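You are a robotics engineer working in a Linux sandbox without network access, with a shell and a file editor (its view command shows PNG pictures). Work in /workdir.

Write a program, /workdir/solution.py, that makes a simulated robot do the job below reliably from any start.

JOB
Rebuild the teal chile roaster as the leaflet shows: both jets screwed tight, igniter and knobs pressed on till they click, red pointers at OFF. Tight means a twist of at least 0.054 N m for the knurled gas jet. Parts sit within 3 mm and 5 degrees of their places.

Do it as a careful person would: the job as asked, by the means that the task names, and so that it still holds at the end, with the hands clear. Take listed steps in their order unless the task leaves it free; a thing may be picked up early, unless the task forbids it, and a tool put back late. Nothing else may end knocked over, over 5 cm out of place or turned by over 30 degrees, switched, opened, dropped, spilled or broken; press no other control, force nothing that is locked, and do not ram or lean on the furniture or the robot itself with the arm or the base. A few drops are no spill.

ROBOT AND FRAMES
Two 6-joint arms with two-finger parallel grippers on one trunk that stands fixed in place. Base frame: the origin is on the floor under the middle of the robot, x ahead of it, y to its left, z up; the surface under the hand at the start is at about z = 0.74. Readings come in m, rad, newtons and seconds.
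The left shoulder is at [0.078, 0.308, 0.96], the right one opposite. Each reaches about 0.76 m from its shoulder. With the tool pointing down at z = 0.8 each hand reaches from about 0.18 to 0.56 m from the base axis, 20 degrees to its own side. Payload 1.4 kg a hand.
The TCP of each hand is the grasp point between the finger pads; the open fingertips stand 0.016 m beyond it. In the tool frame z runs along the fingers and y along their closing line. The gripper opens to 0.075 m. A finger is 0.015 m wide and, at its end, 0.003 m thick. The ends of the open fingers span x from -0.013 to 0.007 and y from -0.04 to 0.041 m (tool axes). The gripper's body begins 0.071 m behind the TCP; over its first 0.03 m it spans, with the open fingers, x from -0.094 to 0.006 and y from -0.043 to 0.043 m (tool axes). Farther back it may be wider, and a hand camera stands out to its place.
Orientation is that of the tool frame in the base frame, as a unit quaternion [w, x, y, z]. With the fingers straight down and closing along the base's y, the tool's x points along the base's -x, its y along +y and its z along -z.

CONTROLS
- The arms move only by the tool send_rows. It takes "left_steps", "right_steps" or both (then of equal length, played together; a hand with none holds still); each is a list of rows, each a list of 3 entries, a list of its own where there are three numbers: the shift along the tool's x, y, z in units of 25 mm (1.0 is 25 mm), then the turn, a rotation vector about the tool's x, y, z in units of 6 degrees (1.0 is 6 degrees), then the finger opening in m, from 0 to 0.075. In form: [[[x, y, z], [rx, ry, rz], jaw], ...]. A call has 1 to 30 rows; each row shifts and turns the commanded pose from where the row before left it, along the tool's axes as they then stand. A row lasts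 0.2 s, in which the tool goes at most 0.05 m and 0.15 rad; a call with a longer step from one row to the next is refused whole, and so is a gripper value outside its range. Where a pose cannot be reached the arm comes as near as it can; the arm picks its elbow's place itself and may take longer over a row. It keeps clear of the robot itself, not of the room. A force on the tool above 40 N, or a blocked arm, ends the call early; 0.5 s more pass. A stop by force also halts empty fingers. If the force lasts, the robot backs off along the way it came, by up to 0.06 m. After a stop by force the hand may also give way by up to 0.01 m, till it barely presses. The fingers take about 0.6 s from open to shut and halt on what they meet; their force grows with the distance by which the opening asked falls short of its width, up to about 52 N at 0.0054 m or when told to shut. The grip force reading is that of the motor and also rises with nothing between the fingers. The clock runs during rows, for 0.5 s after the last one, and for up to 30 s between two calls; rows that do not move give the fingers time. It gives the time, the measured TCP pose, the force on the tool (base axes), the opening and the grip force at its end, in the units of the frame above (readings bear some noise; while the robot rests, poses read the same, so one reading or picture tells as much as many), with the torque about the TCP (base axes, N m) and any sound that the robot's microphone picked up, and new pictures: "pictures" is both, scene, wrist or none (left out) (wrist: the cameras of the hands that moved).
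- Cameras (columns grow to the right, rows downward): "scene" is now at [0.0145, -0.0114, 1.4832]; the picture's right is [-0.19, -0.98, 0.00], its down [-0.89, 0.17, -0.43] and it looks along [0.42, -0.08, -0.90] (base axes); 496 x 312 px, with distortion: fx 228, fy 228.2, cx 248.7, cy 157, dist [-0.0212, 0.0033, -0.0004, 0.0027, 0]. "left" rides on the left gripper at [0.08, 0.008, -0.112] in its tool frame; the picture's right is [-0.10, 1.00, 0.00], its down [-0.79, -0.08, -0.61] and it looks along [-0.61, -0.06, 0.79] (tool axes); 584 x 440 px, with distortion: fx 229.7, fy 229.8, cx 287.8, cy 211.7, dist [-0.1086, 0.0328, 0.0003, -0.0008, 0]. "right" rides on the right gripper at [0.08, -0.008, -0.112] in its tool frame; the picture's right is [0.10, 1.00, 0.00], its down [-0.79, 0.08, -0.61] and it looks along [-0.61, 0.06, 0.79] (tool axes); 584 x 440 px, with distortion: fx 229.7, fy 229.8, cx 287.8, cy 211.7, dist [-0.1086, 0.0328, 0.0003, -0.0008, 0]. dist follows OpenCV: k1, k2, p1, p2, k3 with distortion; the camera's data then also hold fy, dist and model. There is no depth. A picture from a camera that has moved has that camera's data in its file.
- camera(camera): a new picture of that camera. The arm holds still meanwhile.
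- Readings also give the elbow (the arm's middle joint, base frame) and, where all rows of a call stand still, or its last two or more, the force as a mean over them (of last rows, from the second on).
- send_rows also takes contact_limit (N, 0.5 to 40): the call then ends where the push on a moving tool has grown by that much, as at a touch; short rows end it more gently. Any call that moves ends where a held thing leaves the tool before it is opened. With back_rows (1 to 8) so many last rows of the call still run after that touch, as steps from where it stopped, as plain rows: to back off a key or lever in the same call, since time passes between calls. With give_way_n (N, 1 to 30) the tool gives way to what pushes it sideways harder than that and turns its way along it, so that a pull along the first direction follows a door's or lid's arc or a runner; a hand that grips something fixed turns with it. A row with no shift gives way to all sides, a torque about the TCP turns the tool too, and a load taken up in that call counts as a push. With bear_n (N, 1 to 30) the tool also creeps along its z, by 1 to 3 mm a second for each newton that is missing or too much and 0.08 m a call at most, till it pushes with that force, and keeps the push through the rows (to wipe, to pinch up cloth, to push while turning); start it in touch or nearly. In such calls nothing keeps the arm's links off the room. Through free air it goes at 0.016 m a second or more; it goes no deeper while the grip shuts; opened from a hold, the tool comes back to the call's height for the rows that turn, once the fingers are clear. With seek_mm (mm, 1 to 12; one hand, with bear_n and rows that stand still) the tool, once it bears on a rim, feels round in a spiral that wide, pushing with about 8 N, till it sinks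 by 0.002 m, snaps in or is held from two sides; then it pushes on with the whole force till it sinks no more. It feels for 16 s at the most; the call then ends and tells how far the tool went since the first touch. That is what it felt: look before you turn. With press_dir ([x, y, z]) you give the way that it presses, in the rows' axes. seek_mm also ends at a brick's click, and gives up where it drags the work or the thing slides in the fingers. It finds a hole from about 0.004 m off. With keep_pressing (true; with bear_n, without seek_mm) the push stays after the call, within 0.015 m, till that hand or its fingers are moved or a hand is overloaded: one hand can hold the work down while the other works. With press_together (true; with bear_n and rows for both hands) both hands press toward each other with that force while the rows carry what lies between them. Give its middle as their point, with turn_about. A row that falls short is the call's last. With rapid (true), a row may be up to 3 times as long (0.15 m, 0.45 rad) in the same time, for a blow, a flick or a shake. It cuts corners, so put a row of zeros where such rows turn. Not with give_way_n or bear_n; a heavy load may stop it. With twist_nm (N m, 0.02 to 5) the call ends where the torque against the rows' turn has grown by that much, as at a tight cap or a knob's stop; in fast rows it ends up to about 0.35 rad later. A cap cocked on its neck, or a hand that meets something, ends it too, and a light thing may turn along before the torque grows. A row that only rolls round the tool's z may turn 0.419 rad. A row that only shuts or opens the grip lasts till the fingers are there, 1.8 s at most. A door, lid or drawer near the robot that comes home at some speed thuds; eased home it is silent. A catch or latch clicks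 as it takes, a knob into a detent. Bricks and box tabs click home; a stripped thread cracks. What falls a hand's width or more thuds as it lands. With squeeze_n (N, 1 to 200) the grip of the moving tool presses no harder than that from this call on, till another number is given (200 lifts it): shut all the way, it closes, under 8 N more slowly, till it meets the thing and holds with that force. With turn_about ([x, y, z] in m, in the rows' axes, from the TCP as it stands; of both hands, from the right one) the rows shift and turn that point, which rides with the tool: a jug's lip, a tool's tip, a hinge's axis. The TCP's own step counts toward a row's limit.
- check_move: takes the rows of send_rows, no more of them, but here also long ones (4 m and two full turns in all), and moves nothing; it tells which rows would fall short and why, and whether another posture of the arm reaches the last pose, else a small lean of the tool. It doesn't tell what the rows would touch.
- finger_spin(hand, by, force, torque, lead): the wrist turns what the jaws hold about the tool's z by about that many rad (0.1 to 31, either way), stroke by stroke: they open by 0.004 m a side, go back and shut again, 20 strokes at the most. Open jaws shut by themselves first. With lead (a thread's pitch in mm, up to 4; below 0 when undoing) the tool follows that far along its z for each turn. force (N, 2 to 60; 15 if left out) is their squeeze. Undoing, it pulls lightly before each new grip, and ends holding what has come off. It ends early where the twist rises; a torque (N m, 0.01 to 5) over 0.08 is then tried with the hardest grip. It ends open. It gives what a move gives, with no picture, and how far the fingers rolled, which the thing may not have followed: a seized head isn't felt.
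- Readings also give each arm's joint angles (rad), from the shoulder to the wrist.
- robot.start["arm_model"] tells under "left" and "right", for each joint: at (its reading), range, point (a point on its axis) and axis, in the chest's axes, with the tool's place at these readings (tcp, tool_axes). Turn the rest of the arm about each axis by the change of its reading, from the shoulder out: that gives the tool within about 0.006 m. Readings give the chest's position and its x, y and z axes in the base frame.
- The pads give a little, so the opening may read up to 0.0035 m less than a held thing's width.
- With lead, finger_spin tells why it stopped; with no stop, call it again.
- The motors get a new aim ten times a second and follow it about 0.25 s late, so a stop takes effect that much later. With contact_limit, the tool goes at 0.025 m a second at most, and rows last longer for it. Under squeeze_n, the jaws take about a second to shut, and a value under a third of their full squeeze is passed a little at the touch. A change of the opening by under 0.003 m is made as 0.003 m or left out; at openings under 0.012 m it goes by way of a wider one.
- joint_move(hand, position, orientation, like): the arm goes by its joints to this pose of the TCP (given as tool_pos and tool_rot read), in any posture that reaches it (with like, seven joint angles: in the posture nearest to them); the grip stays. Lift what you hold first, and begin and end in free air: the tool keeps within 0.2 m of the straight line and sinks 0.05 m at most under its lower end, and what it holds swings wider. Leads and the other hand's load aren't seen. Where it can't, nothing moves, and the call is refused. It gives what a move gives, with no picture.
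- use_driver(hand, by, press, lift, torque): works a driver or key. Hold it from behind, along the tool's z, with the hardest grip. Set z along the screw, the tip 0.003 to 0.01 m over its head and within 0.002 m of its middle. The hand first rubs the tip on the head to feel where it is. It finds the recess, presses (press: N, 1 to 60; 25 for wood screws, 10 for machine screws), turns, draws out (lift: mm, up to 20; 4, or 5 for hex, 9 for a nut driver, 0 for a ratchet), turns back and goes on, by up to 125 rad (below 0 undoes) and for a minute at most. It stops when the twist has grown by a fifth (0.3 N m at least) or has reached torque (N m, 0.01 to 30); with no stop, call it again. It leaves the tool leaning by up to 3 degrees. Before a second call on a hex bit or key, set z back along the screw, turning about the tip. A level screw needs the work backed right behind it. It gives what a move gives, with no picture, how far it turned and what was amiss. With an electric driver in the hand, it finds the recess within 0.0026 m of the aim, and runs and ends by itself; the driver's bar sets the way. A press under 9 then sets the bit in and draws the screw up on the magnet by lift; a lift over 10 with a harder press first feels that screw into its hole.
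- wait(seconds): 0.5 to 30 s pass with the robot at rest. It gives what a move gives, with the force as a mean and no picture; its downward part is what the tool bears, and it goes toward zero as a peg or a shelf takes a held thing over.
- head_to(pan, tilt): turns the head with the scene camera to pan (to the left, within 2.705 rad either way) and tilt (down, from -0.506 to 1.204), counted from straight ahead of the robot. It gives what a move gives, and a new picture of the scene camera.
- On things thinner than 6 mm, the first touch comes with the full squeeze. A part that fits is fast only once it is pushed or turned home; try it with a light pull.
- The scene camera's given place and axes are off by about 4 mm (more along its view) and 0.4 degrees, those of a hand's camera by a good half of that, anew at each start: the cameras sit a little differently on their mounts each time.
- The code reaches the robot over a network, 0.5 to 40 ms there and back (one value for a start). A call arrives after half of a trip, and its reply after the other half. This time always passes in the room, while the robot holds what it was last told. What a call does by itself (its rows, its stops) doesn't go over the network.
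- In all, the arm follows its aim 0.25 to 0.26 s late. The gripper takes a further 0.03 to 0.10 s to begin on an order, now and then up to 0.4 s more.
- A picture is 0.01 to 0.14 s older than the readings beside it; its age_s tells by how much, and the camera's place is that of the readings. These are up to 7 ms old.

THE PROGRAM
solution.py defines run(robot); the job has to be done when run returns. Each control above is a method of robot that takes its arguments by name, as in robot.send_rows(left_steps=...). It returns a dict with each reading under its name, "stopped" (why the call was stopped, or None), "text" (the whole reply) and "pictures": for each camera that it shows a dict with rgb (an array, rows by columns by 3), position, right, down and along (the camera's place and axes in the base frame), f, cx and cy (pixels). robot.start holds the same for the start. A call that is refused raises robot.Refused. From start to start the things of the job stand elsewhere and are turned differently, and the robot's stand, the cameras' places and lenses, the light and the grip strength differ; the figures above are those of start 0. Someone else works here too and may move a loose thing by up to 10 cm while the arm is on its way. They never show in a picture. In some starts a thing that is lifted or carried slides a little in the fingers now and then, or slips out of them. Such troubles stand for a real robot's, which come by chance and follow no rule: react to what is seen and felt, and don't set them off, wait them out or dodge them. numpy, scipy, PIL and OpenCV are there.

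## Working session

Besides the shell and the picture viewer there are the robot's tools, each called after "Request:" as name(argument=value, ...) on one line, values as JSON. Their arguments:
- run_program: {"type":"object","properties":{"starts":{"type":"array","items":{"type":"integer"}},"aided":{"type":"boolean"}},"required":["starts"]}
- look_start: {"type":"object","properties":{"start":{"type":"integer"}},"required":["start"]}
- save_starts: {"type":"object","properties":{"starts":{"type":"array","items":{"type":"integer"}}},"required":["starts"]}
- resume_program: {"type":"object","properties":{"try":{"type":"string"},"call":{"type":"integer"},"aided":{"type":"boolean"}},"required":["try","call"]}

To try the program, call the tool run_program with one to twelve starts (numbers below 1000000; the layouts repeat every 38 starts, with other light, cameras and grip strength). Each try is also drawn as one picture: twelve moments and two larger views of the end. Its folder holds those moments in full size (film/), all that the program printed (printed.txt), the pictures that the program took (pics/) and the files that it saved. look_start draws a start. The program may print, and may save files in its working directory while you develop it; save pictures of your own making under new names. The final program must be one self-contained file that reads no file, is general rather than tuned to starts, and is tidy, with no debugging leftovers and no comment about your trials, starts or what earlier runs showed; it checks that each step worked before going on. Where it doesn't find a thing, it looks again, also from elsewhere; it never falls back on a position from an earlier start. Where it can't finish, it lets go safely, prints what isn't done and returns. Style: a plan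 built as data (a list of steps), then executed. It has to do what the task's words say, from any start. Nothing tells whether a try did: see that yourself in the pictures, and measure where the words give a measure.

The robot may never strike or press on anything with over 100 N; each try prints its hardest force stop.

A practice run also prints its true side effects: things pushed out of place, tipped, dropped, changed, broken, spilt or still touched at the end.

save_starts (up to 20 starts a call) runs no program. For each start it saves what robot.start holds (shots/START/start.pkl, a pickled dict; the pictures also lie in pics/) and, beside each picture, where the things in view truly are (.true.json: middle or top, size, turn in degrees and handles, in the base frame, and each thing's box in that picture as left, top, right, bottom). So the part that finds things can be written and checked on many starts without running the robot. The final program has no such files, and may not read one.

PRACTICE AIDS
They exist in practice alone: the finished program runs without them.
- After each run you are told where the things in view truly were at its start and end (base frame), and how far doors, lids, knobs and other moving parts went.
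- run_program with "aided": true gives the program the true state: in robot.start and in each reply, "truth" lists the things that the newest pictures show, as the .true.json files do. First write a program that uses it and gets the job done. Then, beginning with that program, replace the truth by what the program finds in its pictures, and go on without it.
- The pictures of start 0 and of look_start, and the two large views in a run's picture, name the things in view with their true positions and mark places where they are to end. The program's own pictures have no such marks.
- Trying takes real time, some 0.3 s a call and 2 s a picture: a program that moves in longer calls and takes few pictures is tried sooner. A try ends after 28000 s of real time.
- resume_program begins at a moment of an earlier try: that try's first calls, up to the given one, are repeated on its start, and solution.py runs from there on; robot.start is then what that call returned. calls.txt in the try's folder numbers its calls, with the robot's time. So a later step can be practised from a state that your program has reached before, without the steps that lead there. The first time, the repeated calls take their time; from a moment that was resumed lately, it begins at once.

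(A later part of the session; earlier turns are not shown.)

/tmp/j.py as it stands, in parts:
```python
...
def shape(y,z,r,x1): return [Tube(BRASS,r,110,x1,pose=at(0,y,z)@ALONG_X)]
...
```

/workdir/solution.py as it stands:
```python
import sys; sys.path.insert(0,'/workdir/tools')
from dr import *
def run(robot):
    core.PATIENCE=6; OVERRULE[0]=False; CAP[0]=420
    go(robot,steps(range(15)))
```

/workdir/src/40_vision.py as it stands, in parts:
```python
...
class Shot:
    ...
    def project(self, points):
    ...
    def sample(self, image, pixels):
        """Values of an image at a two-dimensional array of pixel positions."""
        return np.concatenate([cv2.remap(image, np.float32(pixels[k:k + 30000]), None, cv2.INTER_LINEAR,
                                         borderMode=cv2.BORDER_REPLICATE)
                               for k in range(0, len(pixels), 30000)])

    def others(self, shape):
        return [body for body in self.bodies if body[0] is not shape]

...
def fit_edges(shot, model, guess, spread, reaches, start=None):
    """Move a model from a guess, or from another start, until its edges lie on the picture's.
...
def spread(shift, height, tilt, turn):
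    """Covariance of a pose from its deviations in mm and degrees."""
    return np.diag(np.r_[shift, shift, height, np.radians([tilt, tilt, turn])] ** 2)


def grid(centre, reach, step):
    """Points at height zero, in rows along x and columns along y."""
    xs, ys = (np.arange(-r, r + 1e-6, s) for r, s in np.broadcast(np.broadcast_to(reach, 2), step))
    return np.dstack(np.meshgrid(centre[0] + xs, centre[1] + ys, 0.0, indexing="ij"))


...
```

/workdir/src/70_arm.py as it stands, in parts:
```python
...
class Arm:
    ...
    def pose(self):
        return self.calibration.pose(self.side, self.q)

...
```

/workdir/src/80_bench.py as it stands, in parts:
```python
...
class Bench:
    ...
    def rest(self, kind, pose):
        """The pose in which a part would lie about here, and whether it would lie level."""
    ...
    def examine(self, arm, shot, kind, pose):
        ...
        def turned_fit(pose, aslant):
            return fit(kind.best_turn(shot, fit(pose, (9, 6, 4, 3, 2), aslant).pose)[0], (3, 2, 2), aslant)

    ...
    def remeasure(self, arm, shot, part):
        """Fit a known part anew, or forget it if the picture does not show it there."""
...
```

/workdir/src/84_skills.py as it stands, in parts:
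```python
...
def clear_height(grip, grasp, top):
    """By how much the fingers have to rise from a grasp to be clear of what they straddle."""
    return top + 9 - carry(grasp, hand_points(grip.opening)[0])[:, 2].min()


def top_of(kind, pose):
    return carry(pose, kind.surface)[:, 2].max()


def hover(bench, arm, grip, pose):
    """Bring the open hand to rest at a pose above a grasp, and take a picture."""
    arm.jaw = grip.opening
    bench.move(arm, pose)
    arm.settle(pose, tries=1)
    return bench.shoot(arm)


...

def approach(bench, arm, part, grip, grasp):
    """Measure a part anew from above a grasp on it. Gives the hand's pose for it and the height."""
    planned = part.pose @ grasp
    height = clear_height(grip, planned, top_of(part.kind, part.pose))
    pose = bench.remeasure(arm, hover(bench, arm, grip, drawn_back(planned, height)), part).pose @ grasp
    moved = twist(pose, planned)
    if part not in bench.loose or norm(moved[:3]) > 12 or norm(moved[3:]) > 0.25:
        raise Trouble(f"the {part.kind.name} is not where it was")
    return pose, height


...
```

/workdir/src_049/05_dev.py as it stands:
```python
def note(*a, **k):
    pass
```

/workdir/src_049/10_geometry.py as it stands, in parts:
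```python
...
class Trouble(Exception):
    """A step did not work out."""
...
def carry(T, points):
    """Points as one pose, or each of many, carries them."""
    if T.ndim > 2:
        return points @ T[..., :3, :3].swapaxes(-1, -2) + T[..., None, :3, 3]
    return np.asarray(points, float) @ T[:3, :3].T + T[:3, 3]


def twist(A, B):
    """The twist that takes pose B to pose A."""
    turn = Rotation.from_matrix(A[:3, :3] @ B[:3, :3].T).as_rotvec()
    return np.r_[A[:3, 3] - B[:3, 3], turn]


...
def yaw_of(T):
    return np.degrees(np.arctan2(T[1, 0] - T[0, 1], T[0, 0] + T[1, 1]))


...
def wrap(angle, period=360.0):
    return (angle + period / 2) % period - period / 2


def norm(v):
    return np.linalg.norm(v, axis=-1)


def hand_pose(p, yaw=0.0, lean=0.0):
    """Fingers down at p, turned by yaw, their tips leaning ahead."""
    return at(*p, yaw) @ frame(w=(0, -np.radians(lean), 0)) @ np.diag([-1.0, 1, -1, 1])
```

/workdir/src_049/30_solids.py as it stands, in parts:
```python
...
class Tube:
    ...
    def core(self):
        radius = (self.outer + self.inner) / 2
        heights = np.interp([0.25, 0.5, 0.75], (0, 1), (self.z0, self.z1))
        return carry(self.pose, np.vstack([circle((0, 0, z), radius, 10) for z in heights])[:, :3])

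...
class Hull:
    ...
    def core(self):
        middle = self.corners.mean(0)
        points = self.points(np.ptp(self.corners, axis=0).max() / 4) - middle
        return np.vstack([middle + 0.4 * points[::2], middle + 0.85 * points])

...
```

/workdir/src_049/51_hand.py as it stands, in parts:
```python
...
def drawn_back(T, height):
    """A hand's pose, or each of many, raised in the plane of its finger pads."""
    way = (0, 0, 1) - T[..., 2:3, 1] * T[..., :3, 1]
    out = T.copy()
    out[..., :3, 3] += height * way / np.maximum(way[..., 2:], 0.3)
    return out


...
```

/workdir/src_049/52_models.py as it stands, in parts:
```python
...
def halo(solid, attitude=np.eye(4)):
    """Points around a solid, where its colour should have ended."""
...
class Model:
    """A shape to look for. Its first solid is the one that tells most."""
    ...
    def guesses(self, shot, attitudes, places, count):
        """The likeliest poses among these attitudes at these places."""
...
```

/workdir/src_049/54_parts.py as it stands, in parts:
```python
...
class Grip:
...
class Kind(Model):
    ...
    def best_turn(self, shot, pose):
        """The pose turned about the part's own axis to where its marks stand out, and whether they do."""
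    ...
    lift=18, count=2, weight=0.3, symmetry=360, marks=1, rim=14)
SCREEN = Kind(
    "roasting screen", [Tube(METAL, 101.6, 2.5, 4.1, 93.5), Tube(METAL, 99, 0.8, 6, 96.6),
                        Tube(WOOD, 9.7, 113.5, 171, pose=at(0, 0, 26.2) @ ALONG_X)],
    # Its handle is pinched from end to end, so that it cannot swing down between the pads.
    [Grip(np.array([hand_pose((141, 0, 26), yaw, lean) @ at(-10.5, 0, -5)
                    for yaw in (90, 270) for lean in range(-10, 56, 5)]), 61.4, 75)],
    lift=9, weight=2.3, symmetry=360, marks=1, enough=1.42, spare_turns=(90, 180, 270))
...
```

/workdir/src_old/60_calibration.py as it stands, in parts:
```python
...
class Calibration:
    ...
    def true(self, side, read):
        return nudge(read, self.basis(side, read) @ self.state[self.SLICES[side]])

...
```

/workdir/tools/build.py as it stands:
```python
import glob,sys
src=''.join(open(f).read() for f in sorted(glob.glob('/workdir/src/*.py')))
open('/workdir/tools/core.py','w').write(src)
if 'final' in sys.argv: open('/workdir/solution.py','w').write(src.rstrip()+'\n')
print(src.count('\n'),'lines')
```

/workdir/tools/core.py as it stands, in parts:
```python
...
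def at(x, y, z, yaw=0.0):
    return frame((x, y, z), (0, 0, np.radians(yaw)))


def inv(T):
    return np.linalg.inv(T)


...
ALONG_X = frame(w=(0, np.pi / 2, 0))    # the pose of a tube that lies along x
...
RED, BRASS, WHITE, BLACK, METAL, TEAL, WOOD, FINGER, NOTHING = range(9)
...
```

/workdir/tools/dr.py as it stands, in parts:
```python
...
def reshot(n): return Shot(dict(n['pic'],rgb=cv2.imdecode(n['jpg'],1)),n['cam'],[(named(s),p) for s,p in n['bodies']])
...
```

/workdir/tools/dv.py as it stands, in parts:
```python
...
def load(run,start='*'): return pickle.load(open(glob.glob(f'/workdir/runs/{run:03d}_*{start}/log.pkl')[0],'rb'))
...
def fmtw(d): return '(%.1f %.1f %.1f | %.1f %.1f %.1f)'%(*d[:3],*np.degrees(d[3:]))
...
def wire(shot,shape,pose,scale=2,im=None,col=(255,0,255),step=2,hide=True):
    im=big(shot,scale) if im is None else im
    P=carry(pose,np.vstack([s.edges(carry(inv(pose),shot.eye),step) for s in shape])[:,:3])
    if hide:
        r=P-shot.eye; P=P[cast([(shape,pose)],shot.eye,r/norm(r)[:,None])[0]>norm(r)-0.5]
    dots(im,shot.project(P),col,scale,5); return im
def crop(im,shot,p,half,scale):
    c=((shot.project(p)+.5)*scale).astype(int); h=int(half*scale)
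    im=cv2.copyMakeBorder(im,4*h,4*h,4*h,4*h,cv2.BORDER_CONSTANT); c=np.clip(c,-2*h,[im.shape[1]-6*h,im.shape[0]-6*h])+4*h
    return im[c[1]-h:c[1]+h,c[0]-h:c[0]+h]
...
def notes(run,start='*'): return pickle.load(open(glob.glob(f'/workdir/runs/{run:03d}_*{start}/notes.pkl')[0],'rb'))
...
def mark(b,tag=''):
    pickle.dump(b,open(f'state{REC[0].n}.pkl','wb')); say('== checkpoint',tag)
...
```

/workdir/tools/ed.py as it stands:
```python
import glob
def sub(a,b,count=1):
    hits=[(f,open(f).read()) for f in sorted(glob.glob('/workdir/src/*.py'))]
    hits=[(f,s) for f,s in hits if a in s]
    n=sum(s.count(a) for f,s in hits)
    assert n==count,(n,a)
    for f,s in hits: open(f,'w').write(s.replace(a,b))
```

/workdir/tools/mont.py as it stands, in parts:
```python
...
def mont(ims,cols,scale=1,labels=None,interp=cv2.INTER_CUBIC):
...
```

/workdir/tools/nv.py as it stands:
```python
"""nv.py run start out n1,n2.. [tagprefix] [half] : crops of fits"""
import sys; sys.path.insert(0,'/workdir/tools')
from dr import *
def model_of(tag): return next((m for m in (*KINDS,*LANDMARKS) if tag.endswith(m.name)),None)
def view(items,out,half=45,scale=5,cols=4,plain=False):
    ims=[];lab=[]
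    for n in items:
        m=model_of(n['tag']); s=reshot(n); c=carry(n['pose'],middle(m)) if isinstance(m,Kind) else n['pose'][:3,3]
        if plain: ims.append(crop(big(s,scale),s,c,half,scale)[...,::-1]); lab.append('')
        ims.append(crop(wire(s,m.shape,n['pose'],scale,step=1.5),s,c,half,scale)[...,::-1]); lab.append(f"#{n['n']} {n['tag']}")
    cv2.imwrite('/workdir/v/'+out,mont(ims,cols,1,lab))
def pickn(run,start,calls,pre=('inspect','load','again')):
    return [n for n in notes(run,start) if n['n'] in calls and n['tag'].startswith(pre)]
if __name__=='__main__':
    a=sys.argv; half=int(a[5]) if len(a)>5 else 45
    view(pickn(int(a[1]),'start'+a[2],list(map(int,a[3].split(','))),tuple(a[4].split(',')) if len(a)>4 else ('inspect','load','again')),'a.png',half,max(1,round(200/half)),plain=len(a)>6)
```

View /workdir/v/a.png

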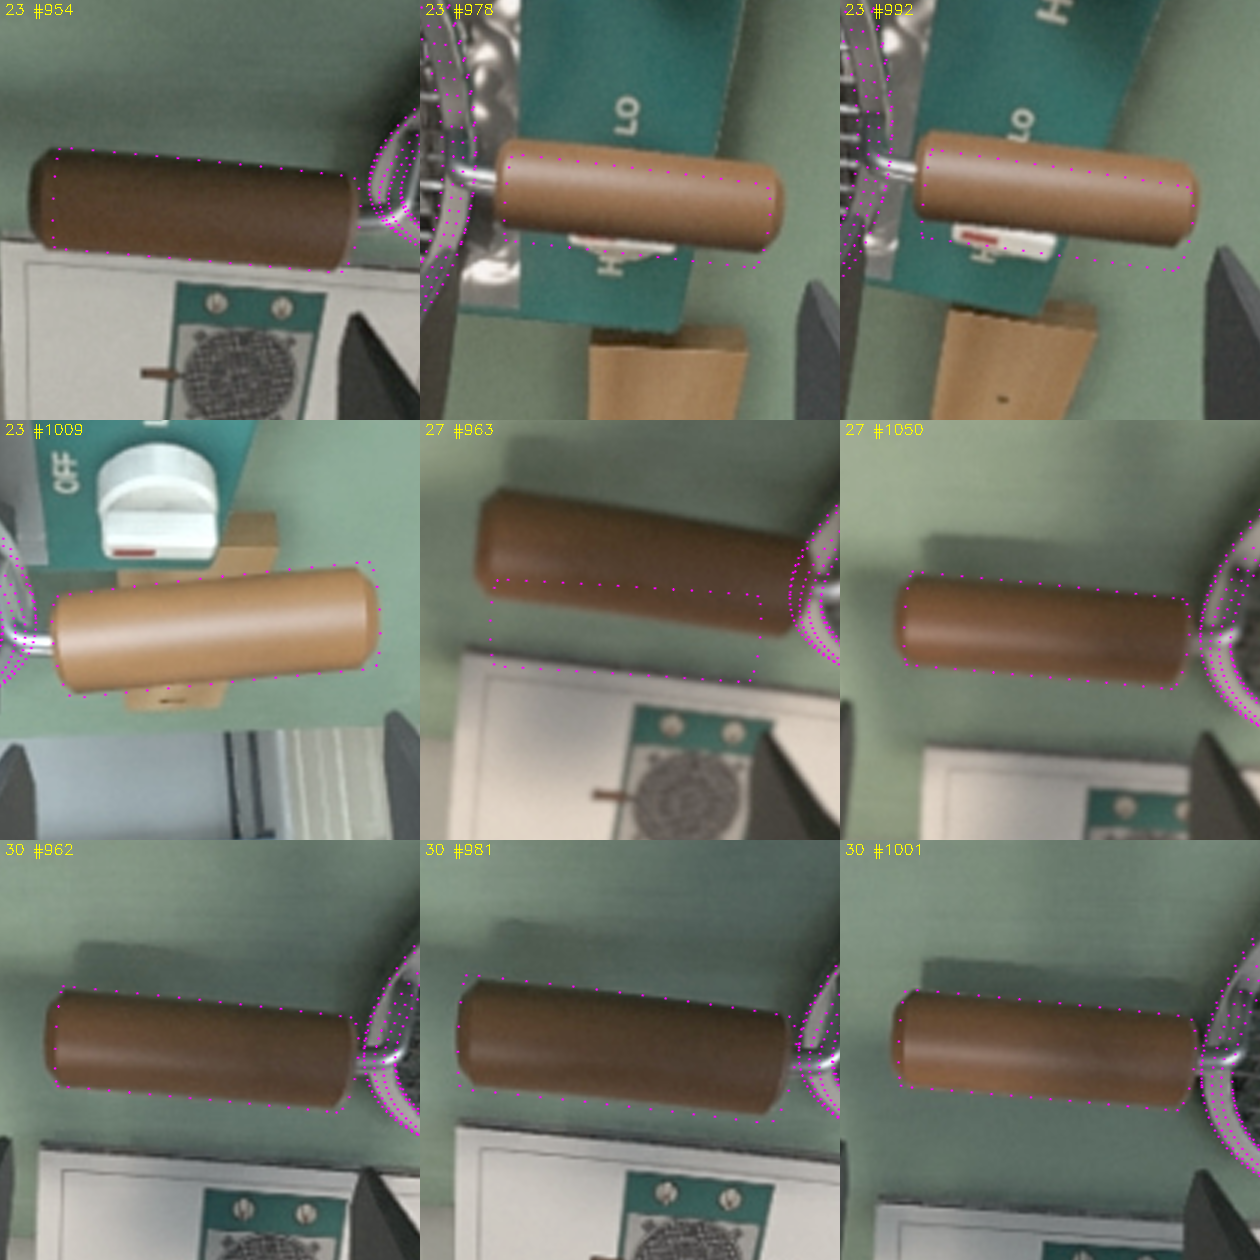

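```bash
cd /workdir; cat > /tmp/v2.py <<'E'
import sys; sys.path.insert(0,'/workdir/tools')
from nv import *
for st,calls in ((23,(978,992)),(27,(963,))):
  for n in pickn(49,f'start{st}',calls,('again roasting',)):
    s=reshot(n); pose=n['pose']; mark=SCREEN.shape[-1]
    yaws=np.arange(-16,17,2); poses=pose@np.array([at(0,0,0,y) for y in yaws])
    inside, around = (s.sample(s.bands, s.project(carry(poses, points)))[..., mark.colour] for points in (mark.core(), halo(mark)))
    print(st,n['n']); print(yaws); print(inside.mean(1).round(2)); print(np.percentile(around,80,axis=1).round(2))
    p,ok=SCREEN.best_turn(s,pose); print(ok,wrap(yaw_of(p)-yaw_of(pose)))
    for reaches in ((3,2,2),(9,6,4,3,2),(14,9,6,4,3,2)):
        f=fit_edges(s,SCREEN,p,spread(6,1,1,8),reaches); print(reaches,f.score.round(2),wrap(yaw_of(f.pose)-yaw_of(pose)).round(1), (carry(f.pose,(141,0,26))-carry(pose,(141,0,26))).round(1))
E
python /tmp/v2.py
```

```text
23 978
[-16 -14 -12 -10  -8  -6  -4  -2   0   2   4   6   8  10  12  14  16]
[-0.1 -0.2 -0.4 -0.5 -0.5 -0.3 -0.1  0.2  0.3  0.3  0.2 -0.1 -0.3 -0.5 -0.6 -0.6 -0.6]
[ 0.3  0.3  0.3  0.3  0.4  0.3  0.2  0.3 -0.1 -0.2  0.   0.3  0.4  0.2  0.2  0.   0. ]
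True -6.252776074688882e-13
(3, 2, 2) 0.64 0.0 [0.1 0.2 0.3]
(9, 6, 4, 3, 2) 0.75 2.0 [0.2 5.7 2.4]
(14, 9, 6, 4, 3, 2) 0.75 2.0 [0.2 5.7 2.4]
23 992
[-16 -14 -12 -10  -8  -6  -4  -2   0   2   4   6   8  10  12  14  16]
[ 0.1 -0.1 -0.3 -0.3 -0.2 -0.1  0.1  0.2  0.3  0.3  0.3  0.  -0.2 -0.4 -0.5 -0.5 -0.5]
[ 0.3  0.3  0.3  0.3  0.4  0.3  0.2  0.3 -0.1 -0.1 -0.1  0.3  0.4  0.2  0.2  0.   0. ]
True -6.252776074688882e-13
(3, 2, 2) 0.61 -0.0 [ 0.  -0.1 -0.1]
(9, 6, 4, 3, 2) 0.72 2.4 [-1.1  6.4  0.9]
(14, 9, 6, 4, 3, 2) 0.72 2.4 [-1.1  6.4  0.9]
27 963
[-16 -14 -12 -10  -8  -6  -4  -2   0   2   4   6   8  10  12  14  16]
[ 0.2  0.3  0.3  0.3  0.2  0.1  0.1  0.  -0.1 -0.1 -0.2 -0.1 -0.1 -0.1 -0.1 -0.1 -0.1]
[ 0.3  0.3  0.2  0.2  0.3  0.3  0.2  0.3  0.3  0.3 -0.  -0.  -0.  -0.  -0.  -0.  -0. ]
False 0.0
(3, 2, 2) 0.56 -0.2 [ 0.   0.2 -0.3]
(9, 6, 4, 3, 2) 0.58 -1.6 [-4.1  0.1  0.6]
(14, 9, 6, 4, 3, 2) 0.57 -1.6 [-4.2  0.1  0.6]
```

```bash
cd /workdir; grep -h -A1 -B3 "fingers' way" runs/049_start30/log.txt | cut -c1-200 | head -30; grep -h "reached\|gripped 61\|gripped 0.00 61" runs/04[89]_*/log.txt | grep -B1 " 61.40 (" | grep -v "^--" | cut -c1-120; python - <<'E'
import json,glob
t=json.load(open(glob.glob('/workdir/shots/0/pics/*scene*.true.json')[0]))
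t=t if isinstance(t,list) else t.get('things',t)
for x in t:
    if 'screen' in x['name']: print(x)
E
```

```text
#959 t1700 route 15.00 right (625.7 -266.2 740.0 | yaw -89.9 tilt 0.0) (630.8 -407.1 776.6 | yaw 0.1 tilt 40.0)
#962 t1707 again roasting screen (626.2 -262.3 738.8 | yaw -91.9 tilt 0.4) s0.83 n573 | err [ 2.1  3.1 -0.9] tilt 0 dyaw -1.9
#967 t1718 reached (6.1 -0.5 11.2 | -0.4 -1.6 -0.0)
#967 t1718 TROUBLE something is in the fingers' way
#972 t1725 sight roaster s0.81 n100 (-0.1 1.4 -1.5 | -0.4 -0.0 -0.1) 3.14 | err (2.5 1.7 0.0 | 0.0 0.0 0.3)
--
#978 t1735 route 44.43 right (626.7 -265.4 740.0 | yaw -90.2 tilt 0.0) (629.0 -406.4 777.3 | yaw -0.2 tilt 50.0)
#981 t1743 again roasting screen (623.4 -264.7 738.6 | yaw -92.8 tilt 0.8) s0.75 n546 | err [-1.1  0.8 -1.1] tilt 0 dyaw -2.8
#987 t1756 reached (13.0 -3.8 35.6 | -1.0 -3.4 -0.3)
#987 t1756 TROUBLE something is in the fingers' way
#992 t1764 sight roaster s0.79 n106 (-0.4 1.3 -1.5 | -0.4 -0.1 -0.0) 3.22 | err (2.5 1.8 0.0 | 0.0 0.0 0.3)
#1167 t2018 reached (0.4 0.5 -0.2 | 0.1 0.1 -0.1)
#1168 t2020 gripped 61.60 61.40 (0.2 0.2 -0.2 | -0.1 0.2 -0.2)
#1122 t2095 reached (0.3 -0.8 -0.2 | 0.1 0.0 0.0)
#1123 t2097 gripped 61.40 61.40 (0.2 -0.5 -0.2 | 0.1 0.1 0.0)
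#1040 t1912 reached (0.5 -0.1 -0.0 | -0.2 0.2 -0.3)
#1041 t1913 gripped 61.40 61.40 (0.6 -0.4 -0.0 | -0.2 0.1 -0.3)
#1081 t1985 reached (-0.2 0.0 0.2 | 0.1 0.1 -0.0)
#1082 t1986 gripped 61.40 61.40 (-0.2 0.4 0.2 | 0.1 -0.0 0.2)
#933 t1673 reached (-7.8 1.5 -10.7 | 0.5 1.4 -0.1)
#934 t1674 gripped 61.20 61.40 (-5.3 3.3 -7.4 | 1.2 1.0 -0.3)
#959 t1729 reached (-0.2 -0.6 -2.0 | -0.1 0.2 -0.0)
#960 t1730 gripped 61.60 61.40 (0.3 -1.1 -1.5 | -0.2 0.1 -0.1)
#982 t1780 reached (-0.0 0.1 -0.9 | -0.2 0.2 -0.2)
#983 t1781 gripped 0.00 61.40 (-0.3 1.3 0.8 | -0.1 0.1 0.1)
#998 t1808 reached (-0.6 1.2 2.1 | 0.1 -0.1 0.0)
#999 t1809 gripped 0.00 61.40 (0.2 1.4 3.6 | 0.3 -0.3 -0.0)
#1014 t1840 reached (-1.0 -1.1 -0.2 | -0.0 0.1 0.1)
#1015 t1842 gripped 61.60 61.40 (-0.5 -1.2 -0.5 | 0.2 -0.2 0.1)
#967 t1807 reached (-0.0 -0.4 -0.1 | -0.0 -0.1 -0.1)
#968 t1808 gripped 0.00 61.40 (-0.3 -0.4 -0.1 | -0.1 0.0 -0.0)
#1056 t1960 reached (0.3 0.4 0.6 | -0.0 0.1 0.2)
#1057 t1962 gripped 61.50 61.40 (1.3 -0.5 0.2 | -0.2 -0.3 0.0)
#1004 t1789 reached (0.5 0.3 -0.5 | 0.1 -0.2 -0.0)
#1005 t1791 gripped 61.40 61.40 (0.2 -0.8 -0.5 | -0.1 -0.2 -0.2)
#1061 t1921 reached (-0.6 0.1 -0.9 | 0.0 0.1 0.1)
#1062 t1922 gripped 61.30 61.40 (-0.6 -0.1 -0.9 | 0.0 0.1 0.1)
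#1044 t1931 reached (0.1 0.3 -0.0 | 0.2 0.2 0.1)
#1045 t1932 gripped 61.50 61.40 (0.6 -0.1 0.3 | -0.0 0.0 -0.0)
#1068 t1984 reached (0.5 0.1 1.0 | -0.1 0.0 -0.0)
#1069 t1985 gripped 61.20 61.40 (0.7 0.5 -0.1 | -0.2 -0.1 -0.0)
#1203 t2304 reached (-0.7 0.0 0.2 | 0.0 -0.0 0.0)
#1204 t2306 gripped 61.50 61.40 (-0.8 -0.8 0.7 | 0.0 -0.0 0.0)
#1002 t1736 reached (-0.5 1.3 -0.5 | 0.3 0.1 0.0)
#1003 t1737 gripped 61.50 61.40 (-0.4 1.2 -0.4 | 0.2 0.1 0.0)
{'name': 'roasting screen', 'centre': [0.67, -0.362, 0.758], 'size': [0.272, 0.2, 0.036], 'yaw': -88.0, 'tilt': 0, 'foot_top_z': [0.74, 0.776], 'handles': [[0.673, -0.461, 0.766]], 'box': [267, 64, 332, 101]}
```

```bash
cd /workdir; cat tools/raw.py; python tools/raw.py 49 30 962 968 right | cut -c1-200
```

```text
import sys; sys.path.insert(0,'/workdir/tools')
from dr import *
def raw(run,start,a,b,side='right'):
    L=pickle.load(open(f'/workdir/runs/{run:03d}_start{start}/log.pkl','rb'))
    for i in range(a-1,b):
        name,k,r=L[i]
        if side+'_tool_pos' not in r: print(i+1,name); continue
        w,x,y,z=r[side+'_tool_rot']; T=frame(1000*np.array(r[side+'_tool_pos'])); T[:3,:3]=Rotation.from_quat([x,y,z,w]).as_matrix()
        print(i+1,name[:6],'t%.1f'%r['time_s'],T[:3,3],'z',np.round(T[:2,2]*57.3,1),'F',r[side+'_wrist_force'],'M',r[side+'_torque'],'w%.1f'%(1000*r[side+'_width']),k or '',r.get('stopped') or '')
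if __name__=='__main__': raw(*map(int,sys.argv[1:5]),*sys.argv[5:])
962 camera
963 send_r t1710.1 [ 625.7 -403.3  808.4] z [37.6 -1.4] F [-2.3, 0.7, -1.2] M [0.03, -0.02, -0.05] w75.1  
964 send_r t1711.4 [ 631.4 -403.6  794. ] z [38.7 -1.5] F [-4.5, 1.3, 3.9] M [-0.01, 0.45, -0.02] w75.1  
965 send_r t1713.5 [ 631.9 -404.1  794.5] z [38.8 -1.3] F [2.6, -0.4, 3.5] M [0.01, 0.67, -0.04] w75.1  
966 send_r t1715.6 [ 631.7 -404.7  794.6] z [38.9 -1.4] F [-2.4, 0.8, 3.5] M [0.01, 0.54, -0.01] w75.1  
967 send_r t1717.8 [ 631.6 -403.9  793.8] z [38.8 -1.5] F [0.9, 0.3, 7.0] M [-0.02, 0.82, -0.05] w75.1  
968 send_r t1719.1 [ 632.  -403.8  796.1] z [39.  -1.6] F [1.9, -1.0, 0.9] M [-0.01, 0.29, -0.02] w75.1  
```

```bash
cd /workdir; cat > /tmp/v3.py <<'E'
import sys; sys.path.insert(0,'/workdir/tools')
from nv import *
ns=pickn(49,'start30',(962,981,1001),('again roasting',))
ims=[reshot(n).rgb for n in ns]
import glob
from PIL import Image
f=sorted(glob.glob('/workdir/runs/049_start30/film/*'))
print(f[-4:])
im=np.array(Image.open(f[0]).convert('RGB')); print(im.shape)
ims.append(cv2.resize(im,(584,440)))
cv2.imwrite('/workdir/v/a.png',mont([i[...,::-1] for i in ims],2,1,['962','981','1001','film0']))
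for t in ns[0]['truth']: print(t['name'],t['centre'],t['size'])
E
python /tmp/v3.py
```

```text
['/workdir/runs/049_start30/film/08_1062s.png', '/workdir/runs/049_start30/film/09_1449s.png', '/workdir/runs/049_start30/film/10_1783s.png', '/workdir/runs/049_start30/film/11_2120s.png']
(400, 640, 3)
chile roaster [0.319, 0.004, 0.779] [0.25, 0.296, 0.077]
burner body [0.34, 0.003, 0.822] [0.112, 0.112, 0.043]
large flame ring [0.341, 0.004, 0.831] [0.112, 0.112, 0.014]
large flame cover [0.34, 0.003, 0.838] [0.12, 0.12, 0.012]
small flame ring [0.34, 0.004, 0.843] [0.038, 0.036, 0.014]
small flame cover [0.341, 0.004, 0.851] [0.044, 0.044, 0.014]
pan support [0.393, -0.059, 0.839] [0.062, 0.008, 0.077]
pan support [0.289, 0.064, 0.839] [0.062, 0.008, 0.077]
pan support [0.465, -0.364, 0.784] [0.062, 0.008, 0.077]
pan support [0.465, -0.405, 0.784] [0.062, 0.008, 0.077]
roasting screen [0.623, -0.3, 0.758] [0.272, 0.2, 0.036]
spark igniter [0.267, 0.009, 0.817] [0.012, 0.012, 0.032]
gas knob [0.208, 0.069, 0.816] [0.04, 0.038, 0.028]
gas knob [0.199, -0.041, 0.816] [0.04, 0.038, 0.028]
parts stand [0.446, -0.295, 0.751] [0.27, 0.085, 0.022]
mill spindle [0.445, 0.498, 0.838] [0.014, 0.014, 0.182]
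```

View /workdir/v/a.png

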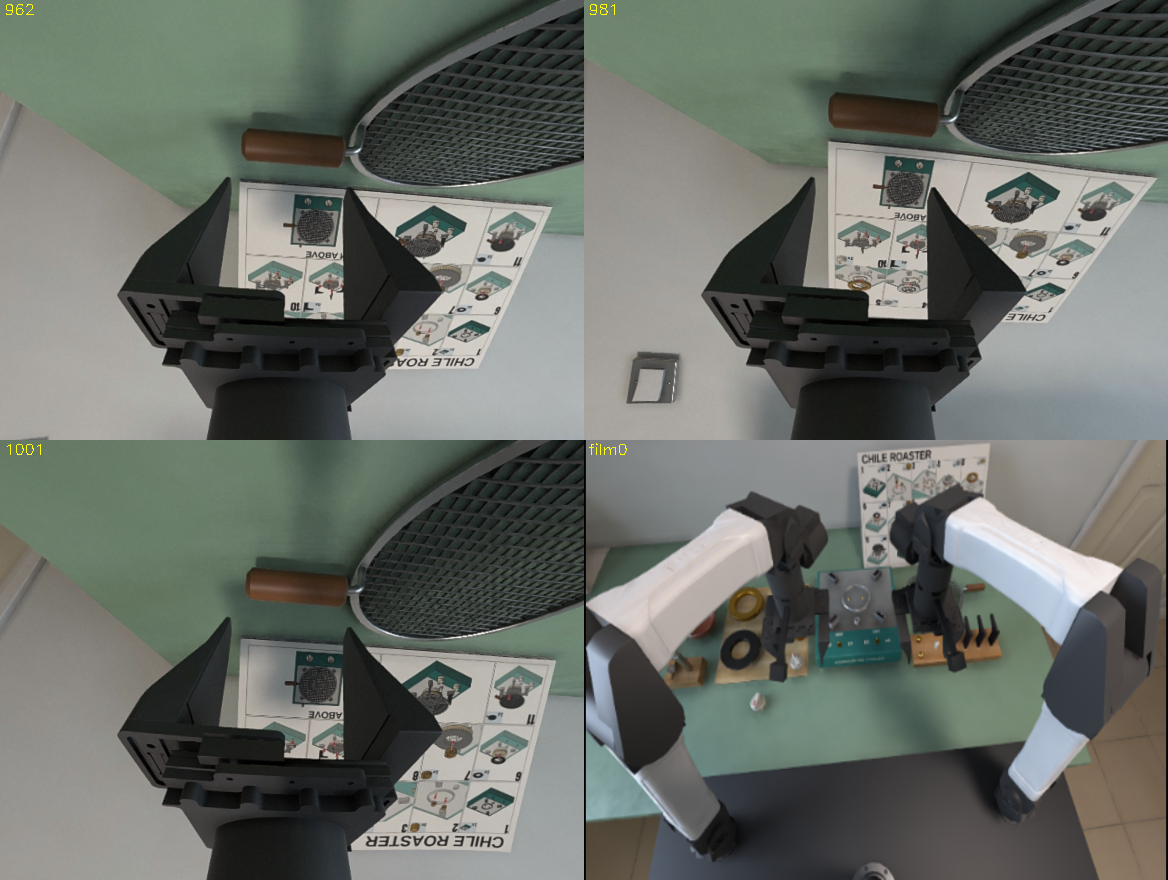

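```bash
cd /workdir; cat > /tmp/e2.py <<'E'
from ed import sub
sub('''SCREEN = Kind(
    "roasting screen", [Tube(METAL, 101.6, 2.5, 4.1, 93.5), Tube(METAL, 99, 0.8, 6, 96.6),
                        Tube(WOOD, 9.7, 113.5, 171, pose=at(0, 0, 26.2) @ ALONG_X)],
    # Its handle is pinched from end to end, so that it cannot swing down between the pads.
    [Grip(np.array([hand_pose((141, 0, 26), yaw, lean) @ at(-10.5, 0, -5)
''','''HANDLE_PLACE = at(141.3, 0, 26.2)
HANDLE = Model("handle", [Tube(WOOD, 9.7, -28, 28, pose=ALONG_X), Tube(WOOD, 7, -30.7, 30.7, pose=ALONG_X)])
SCREEN = Kind(
    "roasting screen", [Tube(METAL, 101.6, 2.5, 4.1, 93.5), Tube(METAL, 99, 0.8, 6, 96.6),
                        Tube(WOOD, 9.7, -29, 29, pose=HANDLE_PLACE @ ALONG_X)],
    # Its handle is pinched from end to end, so that it cannot swing down between the pads.
    [Grip(np.array([HANDLE_PLACE @ hand_pose((0, 0, 0), yaw, lean) @ at(-10.5, 0, -5)
''')
sub('''            return fit(kind.best_turn(shot, fit(pose, (9, 6, 4, 3, 2), aslant).pose)[0], (3, 2, 2), aslant)''',
'''            pose = kind.best_turn(shot, fit(pose, (9, 6, 4, 3, 2), aslant).pose)[0]
            return fit(pose, (9, 5, 3, 2, 2) if kind is SCREEN else (3, 2, 2), aslant)''')
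sub('''def approach(bench, arm, part, grip, grasp):
    """Measure a part anew from above a grasp on it. Gives the hand's pose for it and the height."""
    planned = part.pose @ grasp
    height = clear_height(grip, planned, top_of(part.kind, part.pose))
    pose = bench.remeasure(arm, hover(bench, arm, grip, drawn_back(planned, height)), part).pose @ grasp
    moved = twist(pose, planned)
    if part not in bench.loose or norm(moved[:3]) > 12 or norm(moved[3:]) > 0.25:
        raise Trouble(f"the {part.kind.name} is not where it was")
    return pose, height
''','''def by_handle(shot, pose):
    """The pose of the screen as its handle alone tells it, which is what counts for the fingers."""
    guess, shot.bodies = pose @ HANDLE_PLACE, shot.others(SCREEN.shape)
    places = grid(guess[:2, 3], 30, 2).reshape(-1, 3) + (0, 0, guess[2, 3])
    starts = HANDLE.guesses(shot, [at(0, 0, 0, yaw_of(guess) + turn) for turn in range(-12, 13, 4)], places, 1)
    fit = max((fit_edges(shot, HANDLE, start, spread(4, 1.5, 1, 5), (8, 6, 4, 2, 2)) for start in (guess, *starts)),
              key=lambda fit: fit.score)
    note("handle", fit.score, twist(fit.pose, guess))
    if fit.score < 0.5:
        raise Trouble("the screen's handle can't be made out")
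    return fit.pose @ inv(HANDLE_PLACE)


def approach(bench, arm, part, grip, grasp):
    """Measure a part anew from above a grasp on it. Gives the hand's pose for it and the height."""
    planned = part.pose @ grasp
    height = clear_height(grip, planned, top_of(part.kind, part.pose))
    shot = hover(bench, arm, grip, drawn_back(planned, height))
    pose = bench.remeasure(arm, shot, part).pose
    if part.kind is SCREEN and part in bench.loose:
        pose = by_handle(shot, pose)
        part.pose = bench.rest(SCREEN, pose)[0]
    moved = twist(pose @ grasp, planned)
    if part not in bench.loose or norm(moved[:3]) > 12 or norm(moved[3:]) > 0.25:
        raise Trouble(f"the {part.kind.name} is not where it was")
    return pose @ grasp, height
''')
E
cd tools; PYTHONPATH=. python /tmp/e2.py; python build.py; cat > /tmp/v4.py <<'E'
import sys; sys.path.insert(0,'/workdir/tools')
from nv import *
import dr
ims=[];lab=[]
res=[]
core.note=lambda tag,*a: res.append(a)
for f in sorted(glob.glob('/workdir/runs/04[789]_*/notes.pkl')):
  for n in pickle.load(open(f,'rb')):
    if n['tag']!='again roasting screen': continue
    s=reshot(n)
    if norm(carry(n['pose'],(141,0,26))-s.eye)>230: continue
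    try: p=core.by_handle(s,n['pose'])
    except Trouble: p=n['pose']
    print(f.split('/')[-2],n['n'],'%.2f'%res[-1][0],fmtw(res[-1][1]))
    ims.append(crop(wire(s,HANDLE.shape,p@HANDLE_PLACE,2,step=3),s,carry(p,(141,0,26)),62,2)[...,::-1]); lab.append(f"{f.split('/')[-2][-2:]} #{n['n']}")
cv2.imwrite('/workdir/v/a.png',mont(ims[-20:],5,1,lab[-20:]))
E
python /tmp/v4.py
```

```text
2236 lines
048_start0 33 0.78 (-0.3 0.5 0.3 | 0.2 0.0 -0.1)
048_start0 58 0.91 (-2.4 0.4 1.3 | 0.2 0.0 -0.9)
048_start0 83 0.91 (1.3 0.3 -1.1 | 0.3 0.0 0.5)
048_start0 108 0.91 (-1.6 -1.4 1.1 | 0.5 0.1 0.2)
048_start0 134 0.87 (-1.8 0.6 0.9 | 0.4 -0.1 -0.7)
048_start0 161 0.86 (-2.2 -1.6 1.5 | 0.4 0.0 -0.3)
048_start0 188 0.91 (0.2 0.4 -0.8 | 1.2 1.4 1.2)
048_start0 215 0.89 (0.7 -1.7 -1.0 | 0.1 0.0 0.3)
048_start0 240 0.87 (0.1 -1.1 -0.4 | 0.1 0.0 0.8)
048_start0 265 0.89 (-1.9 0.7 0.9 | 0.4 0.0 -0.3)
048_start0 293 0.89 (-1.9 0.6 1.0 | 0.4 0.0 -0.4)
048_start12 34 0.95 (-0.3 0.2 0.2 | 0.4 -0.0 0.9)
048_start12 40 0.74 (17.9 -1.8 3.8 | 1.3 -1.2 5.8)
048_start12 46 0.45 (22.9 -3.8 1.6 | 0.6 -1.2 2.6)
048_start12 52 0.26 (24.4 -26.6 0.6 | -0.9 0.3 -0.5)
048_start12 58 0.78 (17.1 -2.1 3.2 | 2.5 -0.6 5.8)
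048_start12 64 0.50 (23.4 -4.1 2.4 | -0.2 -0.4 2.9)
048_start12 70 0.93 (-0.1 -0.0 -0.2 | 0.3 -0.0 0.6)
048_start12 76 0.91 (-1.2 0.2 1.7 | 0.4 -0.0 0.5)
048_start12 96 0.77 (1.3 -0.9 -2.2 | -0.2 0.0 0.4)
048_start27 34 0.81 (-0.4 0.4 0.4 | -0.3 0.0 -0.4)
048_start27 67 0.90 (-0.1 0.7 -0.2 | 0.1 0.0 0.2)
048_start27 89 0.89 (-0.2 0.6 -0.1 | 0.2 0.0 0.8)
048_start27 115 0.89 (-0.0 2.0 -0.9 | 0.1 0.0 1.5)
049_start10 1161 0.83 (-3.2 -3.6 1.7 | -0.0 1.3 0.9)
049_start11 1116 0.95 (-0.1 2.0 0.0 | -0.8 0.1 -3.4)
049_start11 1140 0.32 (-1.3 -2.3 2.6 | 0.0 -0.5 -0.9)
049_start12 1034 0.89 (0.4 -0.8 -0.2 | 0.2 0.0 2.6)
049_start12 1077 0.79 (-0.5 -0.6 1.2 | 0.0 -0.0 1.5)
049_start22 927 0.90 (-7.4 -4.4 1.9 | 0.4 0.4 4.4)
049_start23 954 0.90 (-3.6 -3.0 1.2 | 0.2 0.0 2.9)
049_start23 978 0.84 (1.2 5.1 1.3 | 0.2 -0.2 1.2)
049_start23 992 0.92 (-0.2 4.5 -2.1 | -0.1 0.6 1.0)
049_start23 1009 0.83 (1.2 -4.3 -2.0 | -0.0 0.2 -2.7)
049_start27 533 0.87 (-0.1 -1.7 0.8 | 0.2 -0.0 0.2)
049_start27 541 0.86 (-0.3 -2.1 1.0 | 0.1 0.0 0.2)
049_start27 544 0.00 (0.0 0.0 0.0 | 0.0 0.0 0.0)
049_start27 963 0.90 (-28.0 -3.4 -2.0 | 0.5 -0.6 -10.0)
049_start27 1050 0.86 (-1.1 -1.2 0.6 | 0.1 0.0 2.1)
049_start30 962 0.92 (0.5 -1.5 -0.3 | 0.2 0.0 2.3)
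049_start30 981 0.95 (5.2 -0.5 -2.7 | 0.7 -0.6 3.6)
049_start30 1001 0.93 (0.2 -0.8 -0.2 | 0.1 0.0 1.2)
049_start32 1055 0.93 (0.6 -1.1 -0.4 | 0.0 0.0 1.8)
049_start33 1040 0.88 (-1.3 -3.0 0.5 | 0.6 0.9 2.3)
049_start33 1064 0.88 (0.2 -2.2 -1.3 | 0.0 -0.1 -1.0)
049_start35 1199 0.82 (-3.2 -4.1 0.7 | 0.0 0.0 3.8)
049_start37 991 0.92 (2.0 -1.8 -1.4 | 0.5 -0.1 2.5)
049_start37 996 0.94 (-0.6 -1.0 0.3 | 0.2 0.0 1.9)
```

View /workdir/v/a.png

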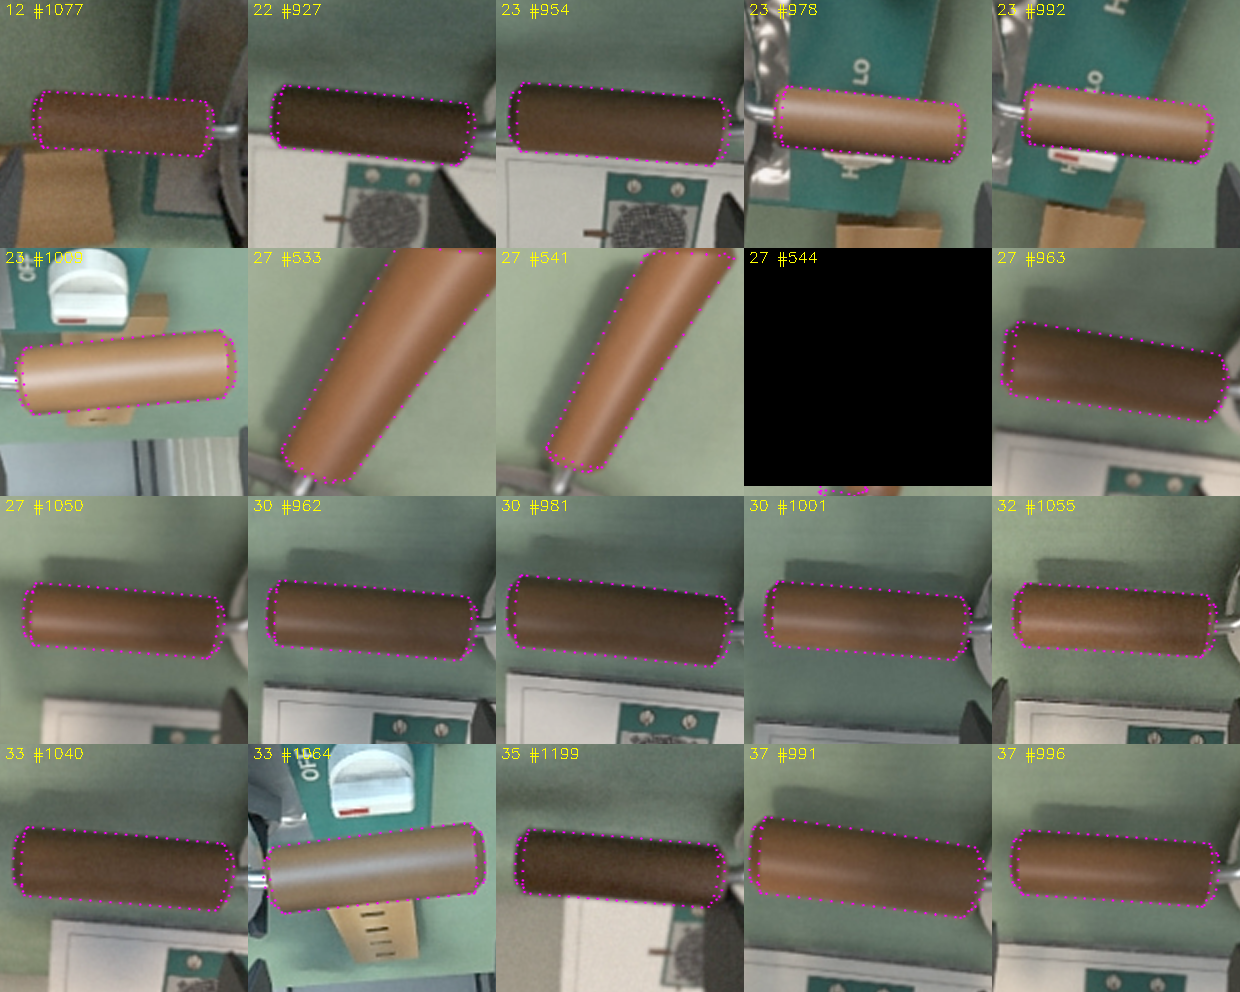

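```bash
cd /workdir; python tools/lg.py 49 24 1 10 75 | cut -c1-200 | head -50; grep -h "drag" runs/049_*/log.txt | cut -c1-150 | head -50
```

```text
##### 049_start24
#11 fingers (259.2 -300.7 910.3 | yaw 133.8 tilt 0.1) s0.64 n96 [-1. -0.9 -0.4] 
#14 ===== bring_roaster real 21 cpu 3
#22 gripped 17.80 18.80 (0.4 0.8 2.7 | 0.2 -0.1 0.0)
#28 ** send_rows stopped in row 3 (right hand): the arm was blocked; the commanded pose is now the measured one
#36 drag (400.1 -100.3 823.8 | yaw 38.9 tilt 19.8) (8.6 0.7 2.9 | 0.3 -1.9 -0.1) 17.00 17.50
#51 gripped 5.00 4.80 (-1.1 0.9 1.0 | 0.1 -0.8 1.9)
#54 ** send_rows stopped in row 4 (right hand): the held thing left the tool; the commanded pose is now the measured one
#54 TROUBLE the right arm stopped: stopped in row 4 (right hand): the held thing left the tool; the commanded pose is now the measured one
#60 sight roaster s0.05 n336 (-2.0 0.3 -0.9 | -0.0 -0.2 0.4) 0.71 | err (-102.6 8.6 0.0 | 0.0 0.0 0.1)
#60 TROUBLE the roaster is not where it was
#65 sight roaster s0.06 n394 (2.6 6.4 -0.6 | -0.1 0.0 2.5) 1.98 | err (-102.6 8.6 0.0 | 0.0 0.0 0.1)
#65 sight roaster s0.11 n350 (63.0 -14.0 -2.9 | -0.1 -0.2 -0.1) 101.80 | err (-102.6 8.6 0.0 | 0.0 0.0 0.1)
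#68 sight roaster s0.07 n433 (1.0 6.5 -1.0 | 0.1 0.1 3.7) 2.98 | err (-102.6 8.6 0.0 | 0.0 0.0 0.1)
#68 sight roaster s0.09 n445 (55.8 58.3 0.6 | 0.0 -0.0 8.5) 151.01 | err (-102.6 8.6 0.0 | 0.0 0.0 0.1)
#71 sight roaster s0.06 n350 (-4.7 -0.0 5.8 | -1.1 -1.6 -4.9) 22.69 | err (-102.6 8.6 0.0 | 0.0 0.0 0.1)
#71 sight roaster s0.11 n425 (57.1 -8.0 0.8 | -0.4 0.6 -4.3) 83.32 | err (-102.6 8.6 0.0 | 0.0 0.0 0.1)
#73 overview roaster (486.3 -99.0 797.5 | yaw 4.2 tilt 0.6) s0.73 n454 | err (-102.6 8.6 0.0 | 0.0 0.0 0.1)
#73 overview board (565.5 194.3 740.0 | yaw -0.3 tilt 0.1) s0.91 n177 
#73 overview stand (451.7 -393.1 739.6 | yaw -2.6 tilt 0.1) s0.89 n76 
#73 TROUBLE the roaster was not where it had been
Traceback (most recent call last):
  File "/workdir/tools/dr.py", line 83, in go
    if body: body(B(REC[0]))
             ~~~~^^^^^^^^^^^
  File "/workdir/tools/dr.py", line 111, in body
    for work in (get_bearings,bring_roaster,Bench.survey_parts): core.persist(b,work)
                                                                 ~~~~~~~~~~~~^^^^^^^^
  File "/workdir/tools/dr.py", line 80, in logged
    say('=====',work.__name__,*[s.name for s in a],'real %.0f cpu %.0f'%(time.time()-T0,time.process_time())); DEADLINE[0]=REC[0].t+CAP[0] if CAP[0] else 1e9; return persist(bench,work,*a)
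                                                                                                                                                                      ~~~~~~~^^^^^^^^^^^^^^^
  File "/workdir/tools/core.py", line 2195, in persist
    raise Trouble(str(trouble))
core.Trouble: the roaster was not where it had been
#31 t60 drag (395.4 -9.2 820.5 | yaw 43.3 tilt 27.7) (2.5 1.7 1.6 | 0.4 -0.4 -0.0) 17.00 17.80
#57 t105 drag (419.7 -6.0 819.7 | yaw 86.9 tilt 49.2) (6.6 5.0 3.9 | 1.2 -1.7 -0.2) 17.00 3.60
#76 t132 drag (383.0 -9.2 818.3 | yaw 86.4 tilt 15.4) (6.8 1.7 0.4 | 0.5 -1.0 1.2) 17.00 4.00
#32 t55 drag (409.6 -9.4 820.3 | yaw 42.4 tilt 31.5) (8.0 0.2 2.7 | 0.9 -0.8 -1.6) 17.00 17.90
#57 t94 drag (432.4 -9.6 820.1 | yaw 86.6 tilt 48.5) (5.8 0.0 3.4 | 0.6 -1.3 -0.1) 17.00 3.80
#77 t123 drag (383.2 -8.8 820.7 | yaw 83.1 tilt 18.4) (6.9 0.9 1.3 | 0.4 -1.5 1.3) 17.00 4.20
#32 t58 drag (416.0 -50.0 820.5 | yaw 44.1 tilt 28.5) (6.8 -0.4 1.9 | 0.8 -1.2 -0.6) 17.00 17.80
#59 t94 drag (325.5 -47.6 820.9 | yaw 38.6 tilt 11.1) (9.5 1.9 2.2 | 0.9 -1.4 0.5) 17.00 17.80
#84 t131 drag (382.9 -50.5 821.5 | yaw 71.0 tilt 12.0) (8.0 0.1 3.0 | -0.1 -1.9 1.9) 17.00 3.60
#30 t50 drag (427.7 -51.0 819.4 | yaw 44.3 tilt 31.4) (7.4 0.3 1.3 | 1.0 -1.1 -1.0) 17.00 17.70
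#56 t84 drag (333.4 -49.4 820.2 | yaw 45.9 tilt 10.6) (6.5 2.0 1.8 | 1.0 -1.1 -0.0) 17.00 17.70
#76 t114 drag (377.4 -52.0 820.2 | yaw 82.3 tilt 15.0) (3.0 -0.6 2.1 | -0.0 -0.8 0.6) 17.00 3.80
#33 t59 drag (445.3 -105.9 820.1 | yaw 85.6 tilt 48.6) (7.3 -0.8 3.8 | 0.6 -1.1 -0.9) 17.00 3.20
#60 t98 drag (345.1 -104.2 819.2 | yaw -47.8 tilt 1.0) (5.2 1.0 1.9 | 0.4 -0.9 -0.1) 17.00 4.40
#82 t129 drag (388.7 -104.2 820.9 | yaw 42.5 tilt 10.1) (5.6 0.9 1.7 | 0.6 -0.9 0.1) 17.00 17.60
#36 t66 drag (400.1 -100.3 823.8 | yaw 38.9 tilt 19.8) (8.6 0.7 2.9 | 0.3 -1.9 -0.1) 17.00 17.50
#33 t68 drag (378.4 48.0 820.5 | yaw -45.0 tilt 18.4) (2.8 0.1 1.9 | -0.4 -0.1 0.2) 17.00 17.60
#59 t110 drag (397.0 48.2 818.9 | yaw -90.5 tilt 39.6) (5.2 0.3 2.0 | -0.5 -1.0 -0.1) 17.00 3.80
#37 t65 drag (413.4 -0.8 821.0 | yaw 41.7 tilt 31.3) (9.2 0.1 1.7 | 0.7 -1.4 -0.7) 17.00 17.60
#62 t96 drag (322.1 0.2 821.0 | yaw 42.5 tilt 16.4) (9.2 1.1 1.6 | 1.0 -1.2 -0.1) 17.00 17.60
#82 t126 drag (376.5 -0.7 819.5 | yaw 86.4 tilt 21.5) (1.5 0.2 1.8 | 0.4 -0.1 0.8) 17.00 4.30
#35 t69 drag (414.4 53.6 818.9 | yaw -43.9 tilt 28.3) (6.7 -0.2 0.7 | -1.0 -0.5 0.7) 17.00 17.90
#64 t110 drag (322.0 52.5 820.0 | yaw -42.1 tilt 10.4) (8.5 -1.4 1.3 | -1.0 -0.9 -0.3) 17.00 17.60
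#83 t135 drag (380.9 54.4 819.5 | yaw -76.5 tilt 8.3) (5.8 0.6 1.1 | 0.4 -0.8 -1.5) 17.00 3.90
#34 t65 drag (337.0 13.1 821.4 | yaw -86.7 tilt 21.4) (3.3 0.5 2.9 | -0.4 -0.6 0.5) 17.00 4.00
#56 t98 drag (387.1 12.8 821.6 | yaw -45.5 tilt 22.1) (6.3 0.2 1.7 | -0.5 -0.8 0.3) 17.00 17.70
#30 t55 drag (446.8 -57.2 819.9 | yaw 44.5 tilt 33.1) (1.8 -1.3 0.6 | 0.3 -0.0 -0.4) 17.00 17.70
#54 t89 drag (350.9 -55.9 821.5 | yaw 44.2 tilt 16.2) (5.6 -0.0 1.8 | 0.5 -0.6 0.2) 17.00 17.70
#76 t118 drag (383.8 -57.0 821.0 | yaw 75.8 tilt 21.3) (7.7 -0.8 1.7 | -0.1 -1.4 1.2) 17.00 3.80
#34 t65 drag (415.4 2.3 821.5 | yaw -43.0 tilt 31.6) (7.8 -0.3 2.1 | -0.9 -1.1 0.7) 17.00 17.70
#61 t100 drag (323.4 1.5 822.6 | yaw -42.2 tilt 16.8) (8.5 -1.1 1.7 | -0.9 -1.3 -0.3) 17.00 17.70
#89 t138 drag (387.0 3.6 822.5 | yaw -71.8 tilt 18.4) (11.7 1.0 2.3 | -0.1 -2.6 -1.9) 17.00 3.70
```

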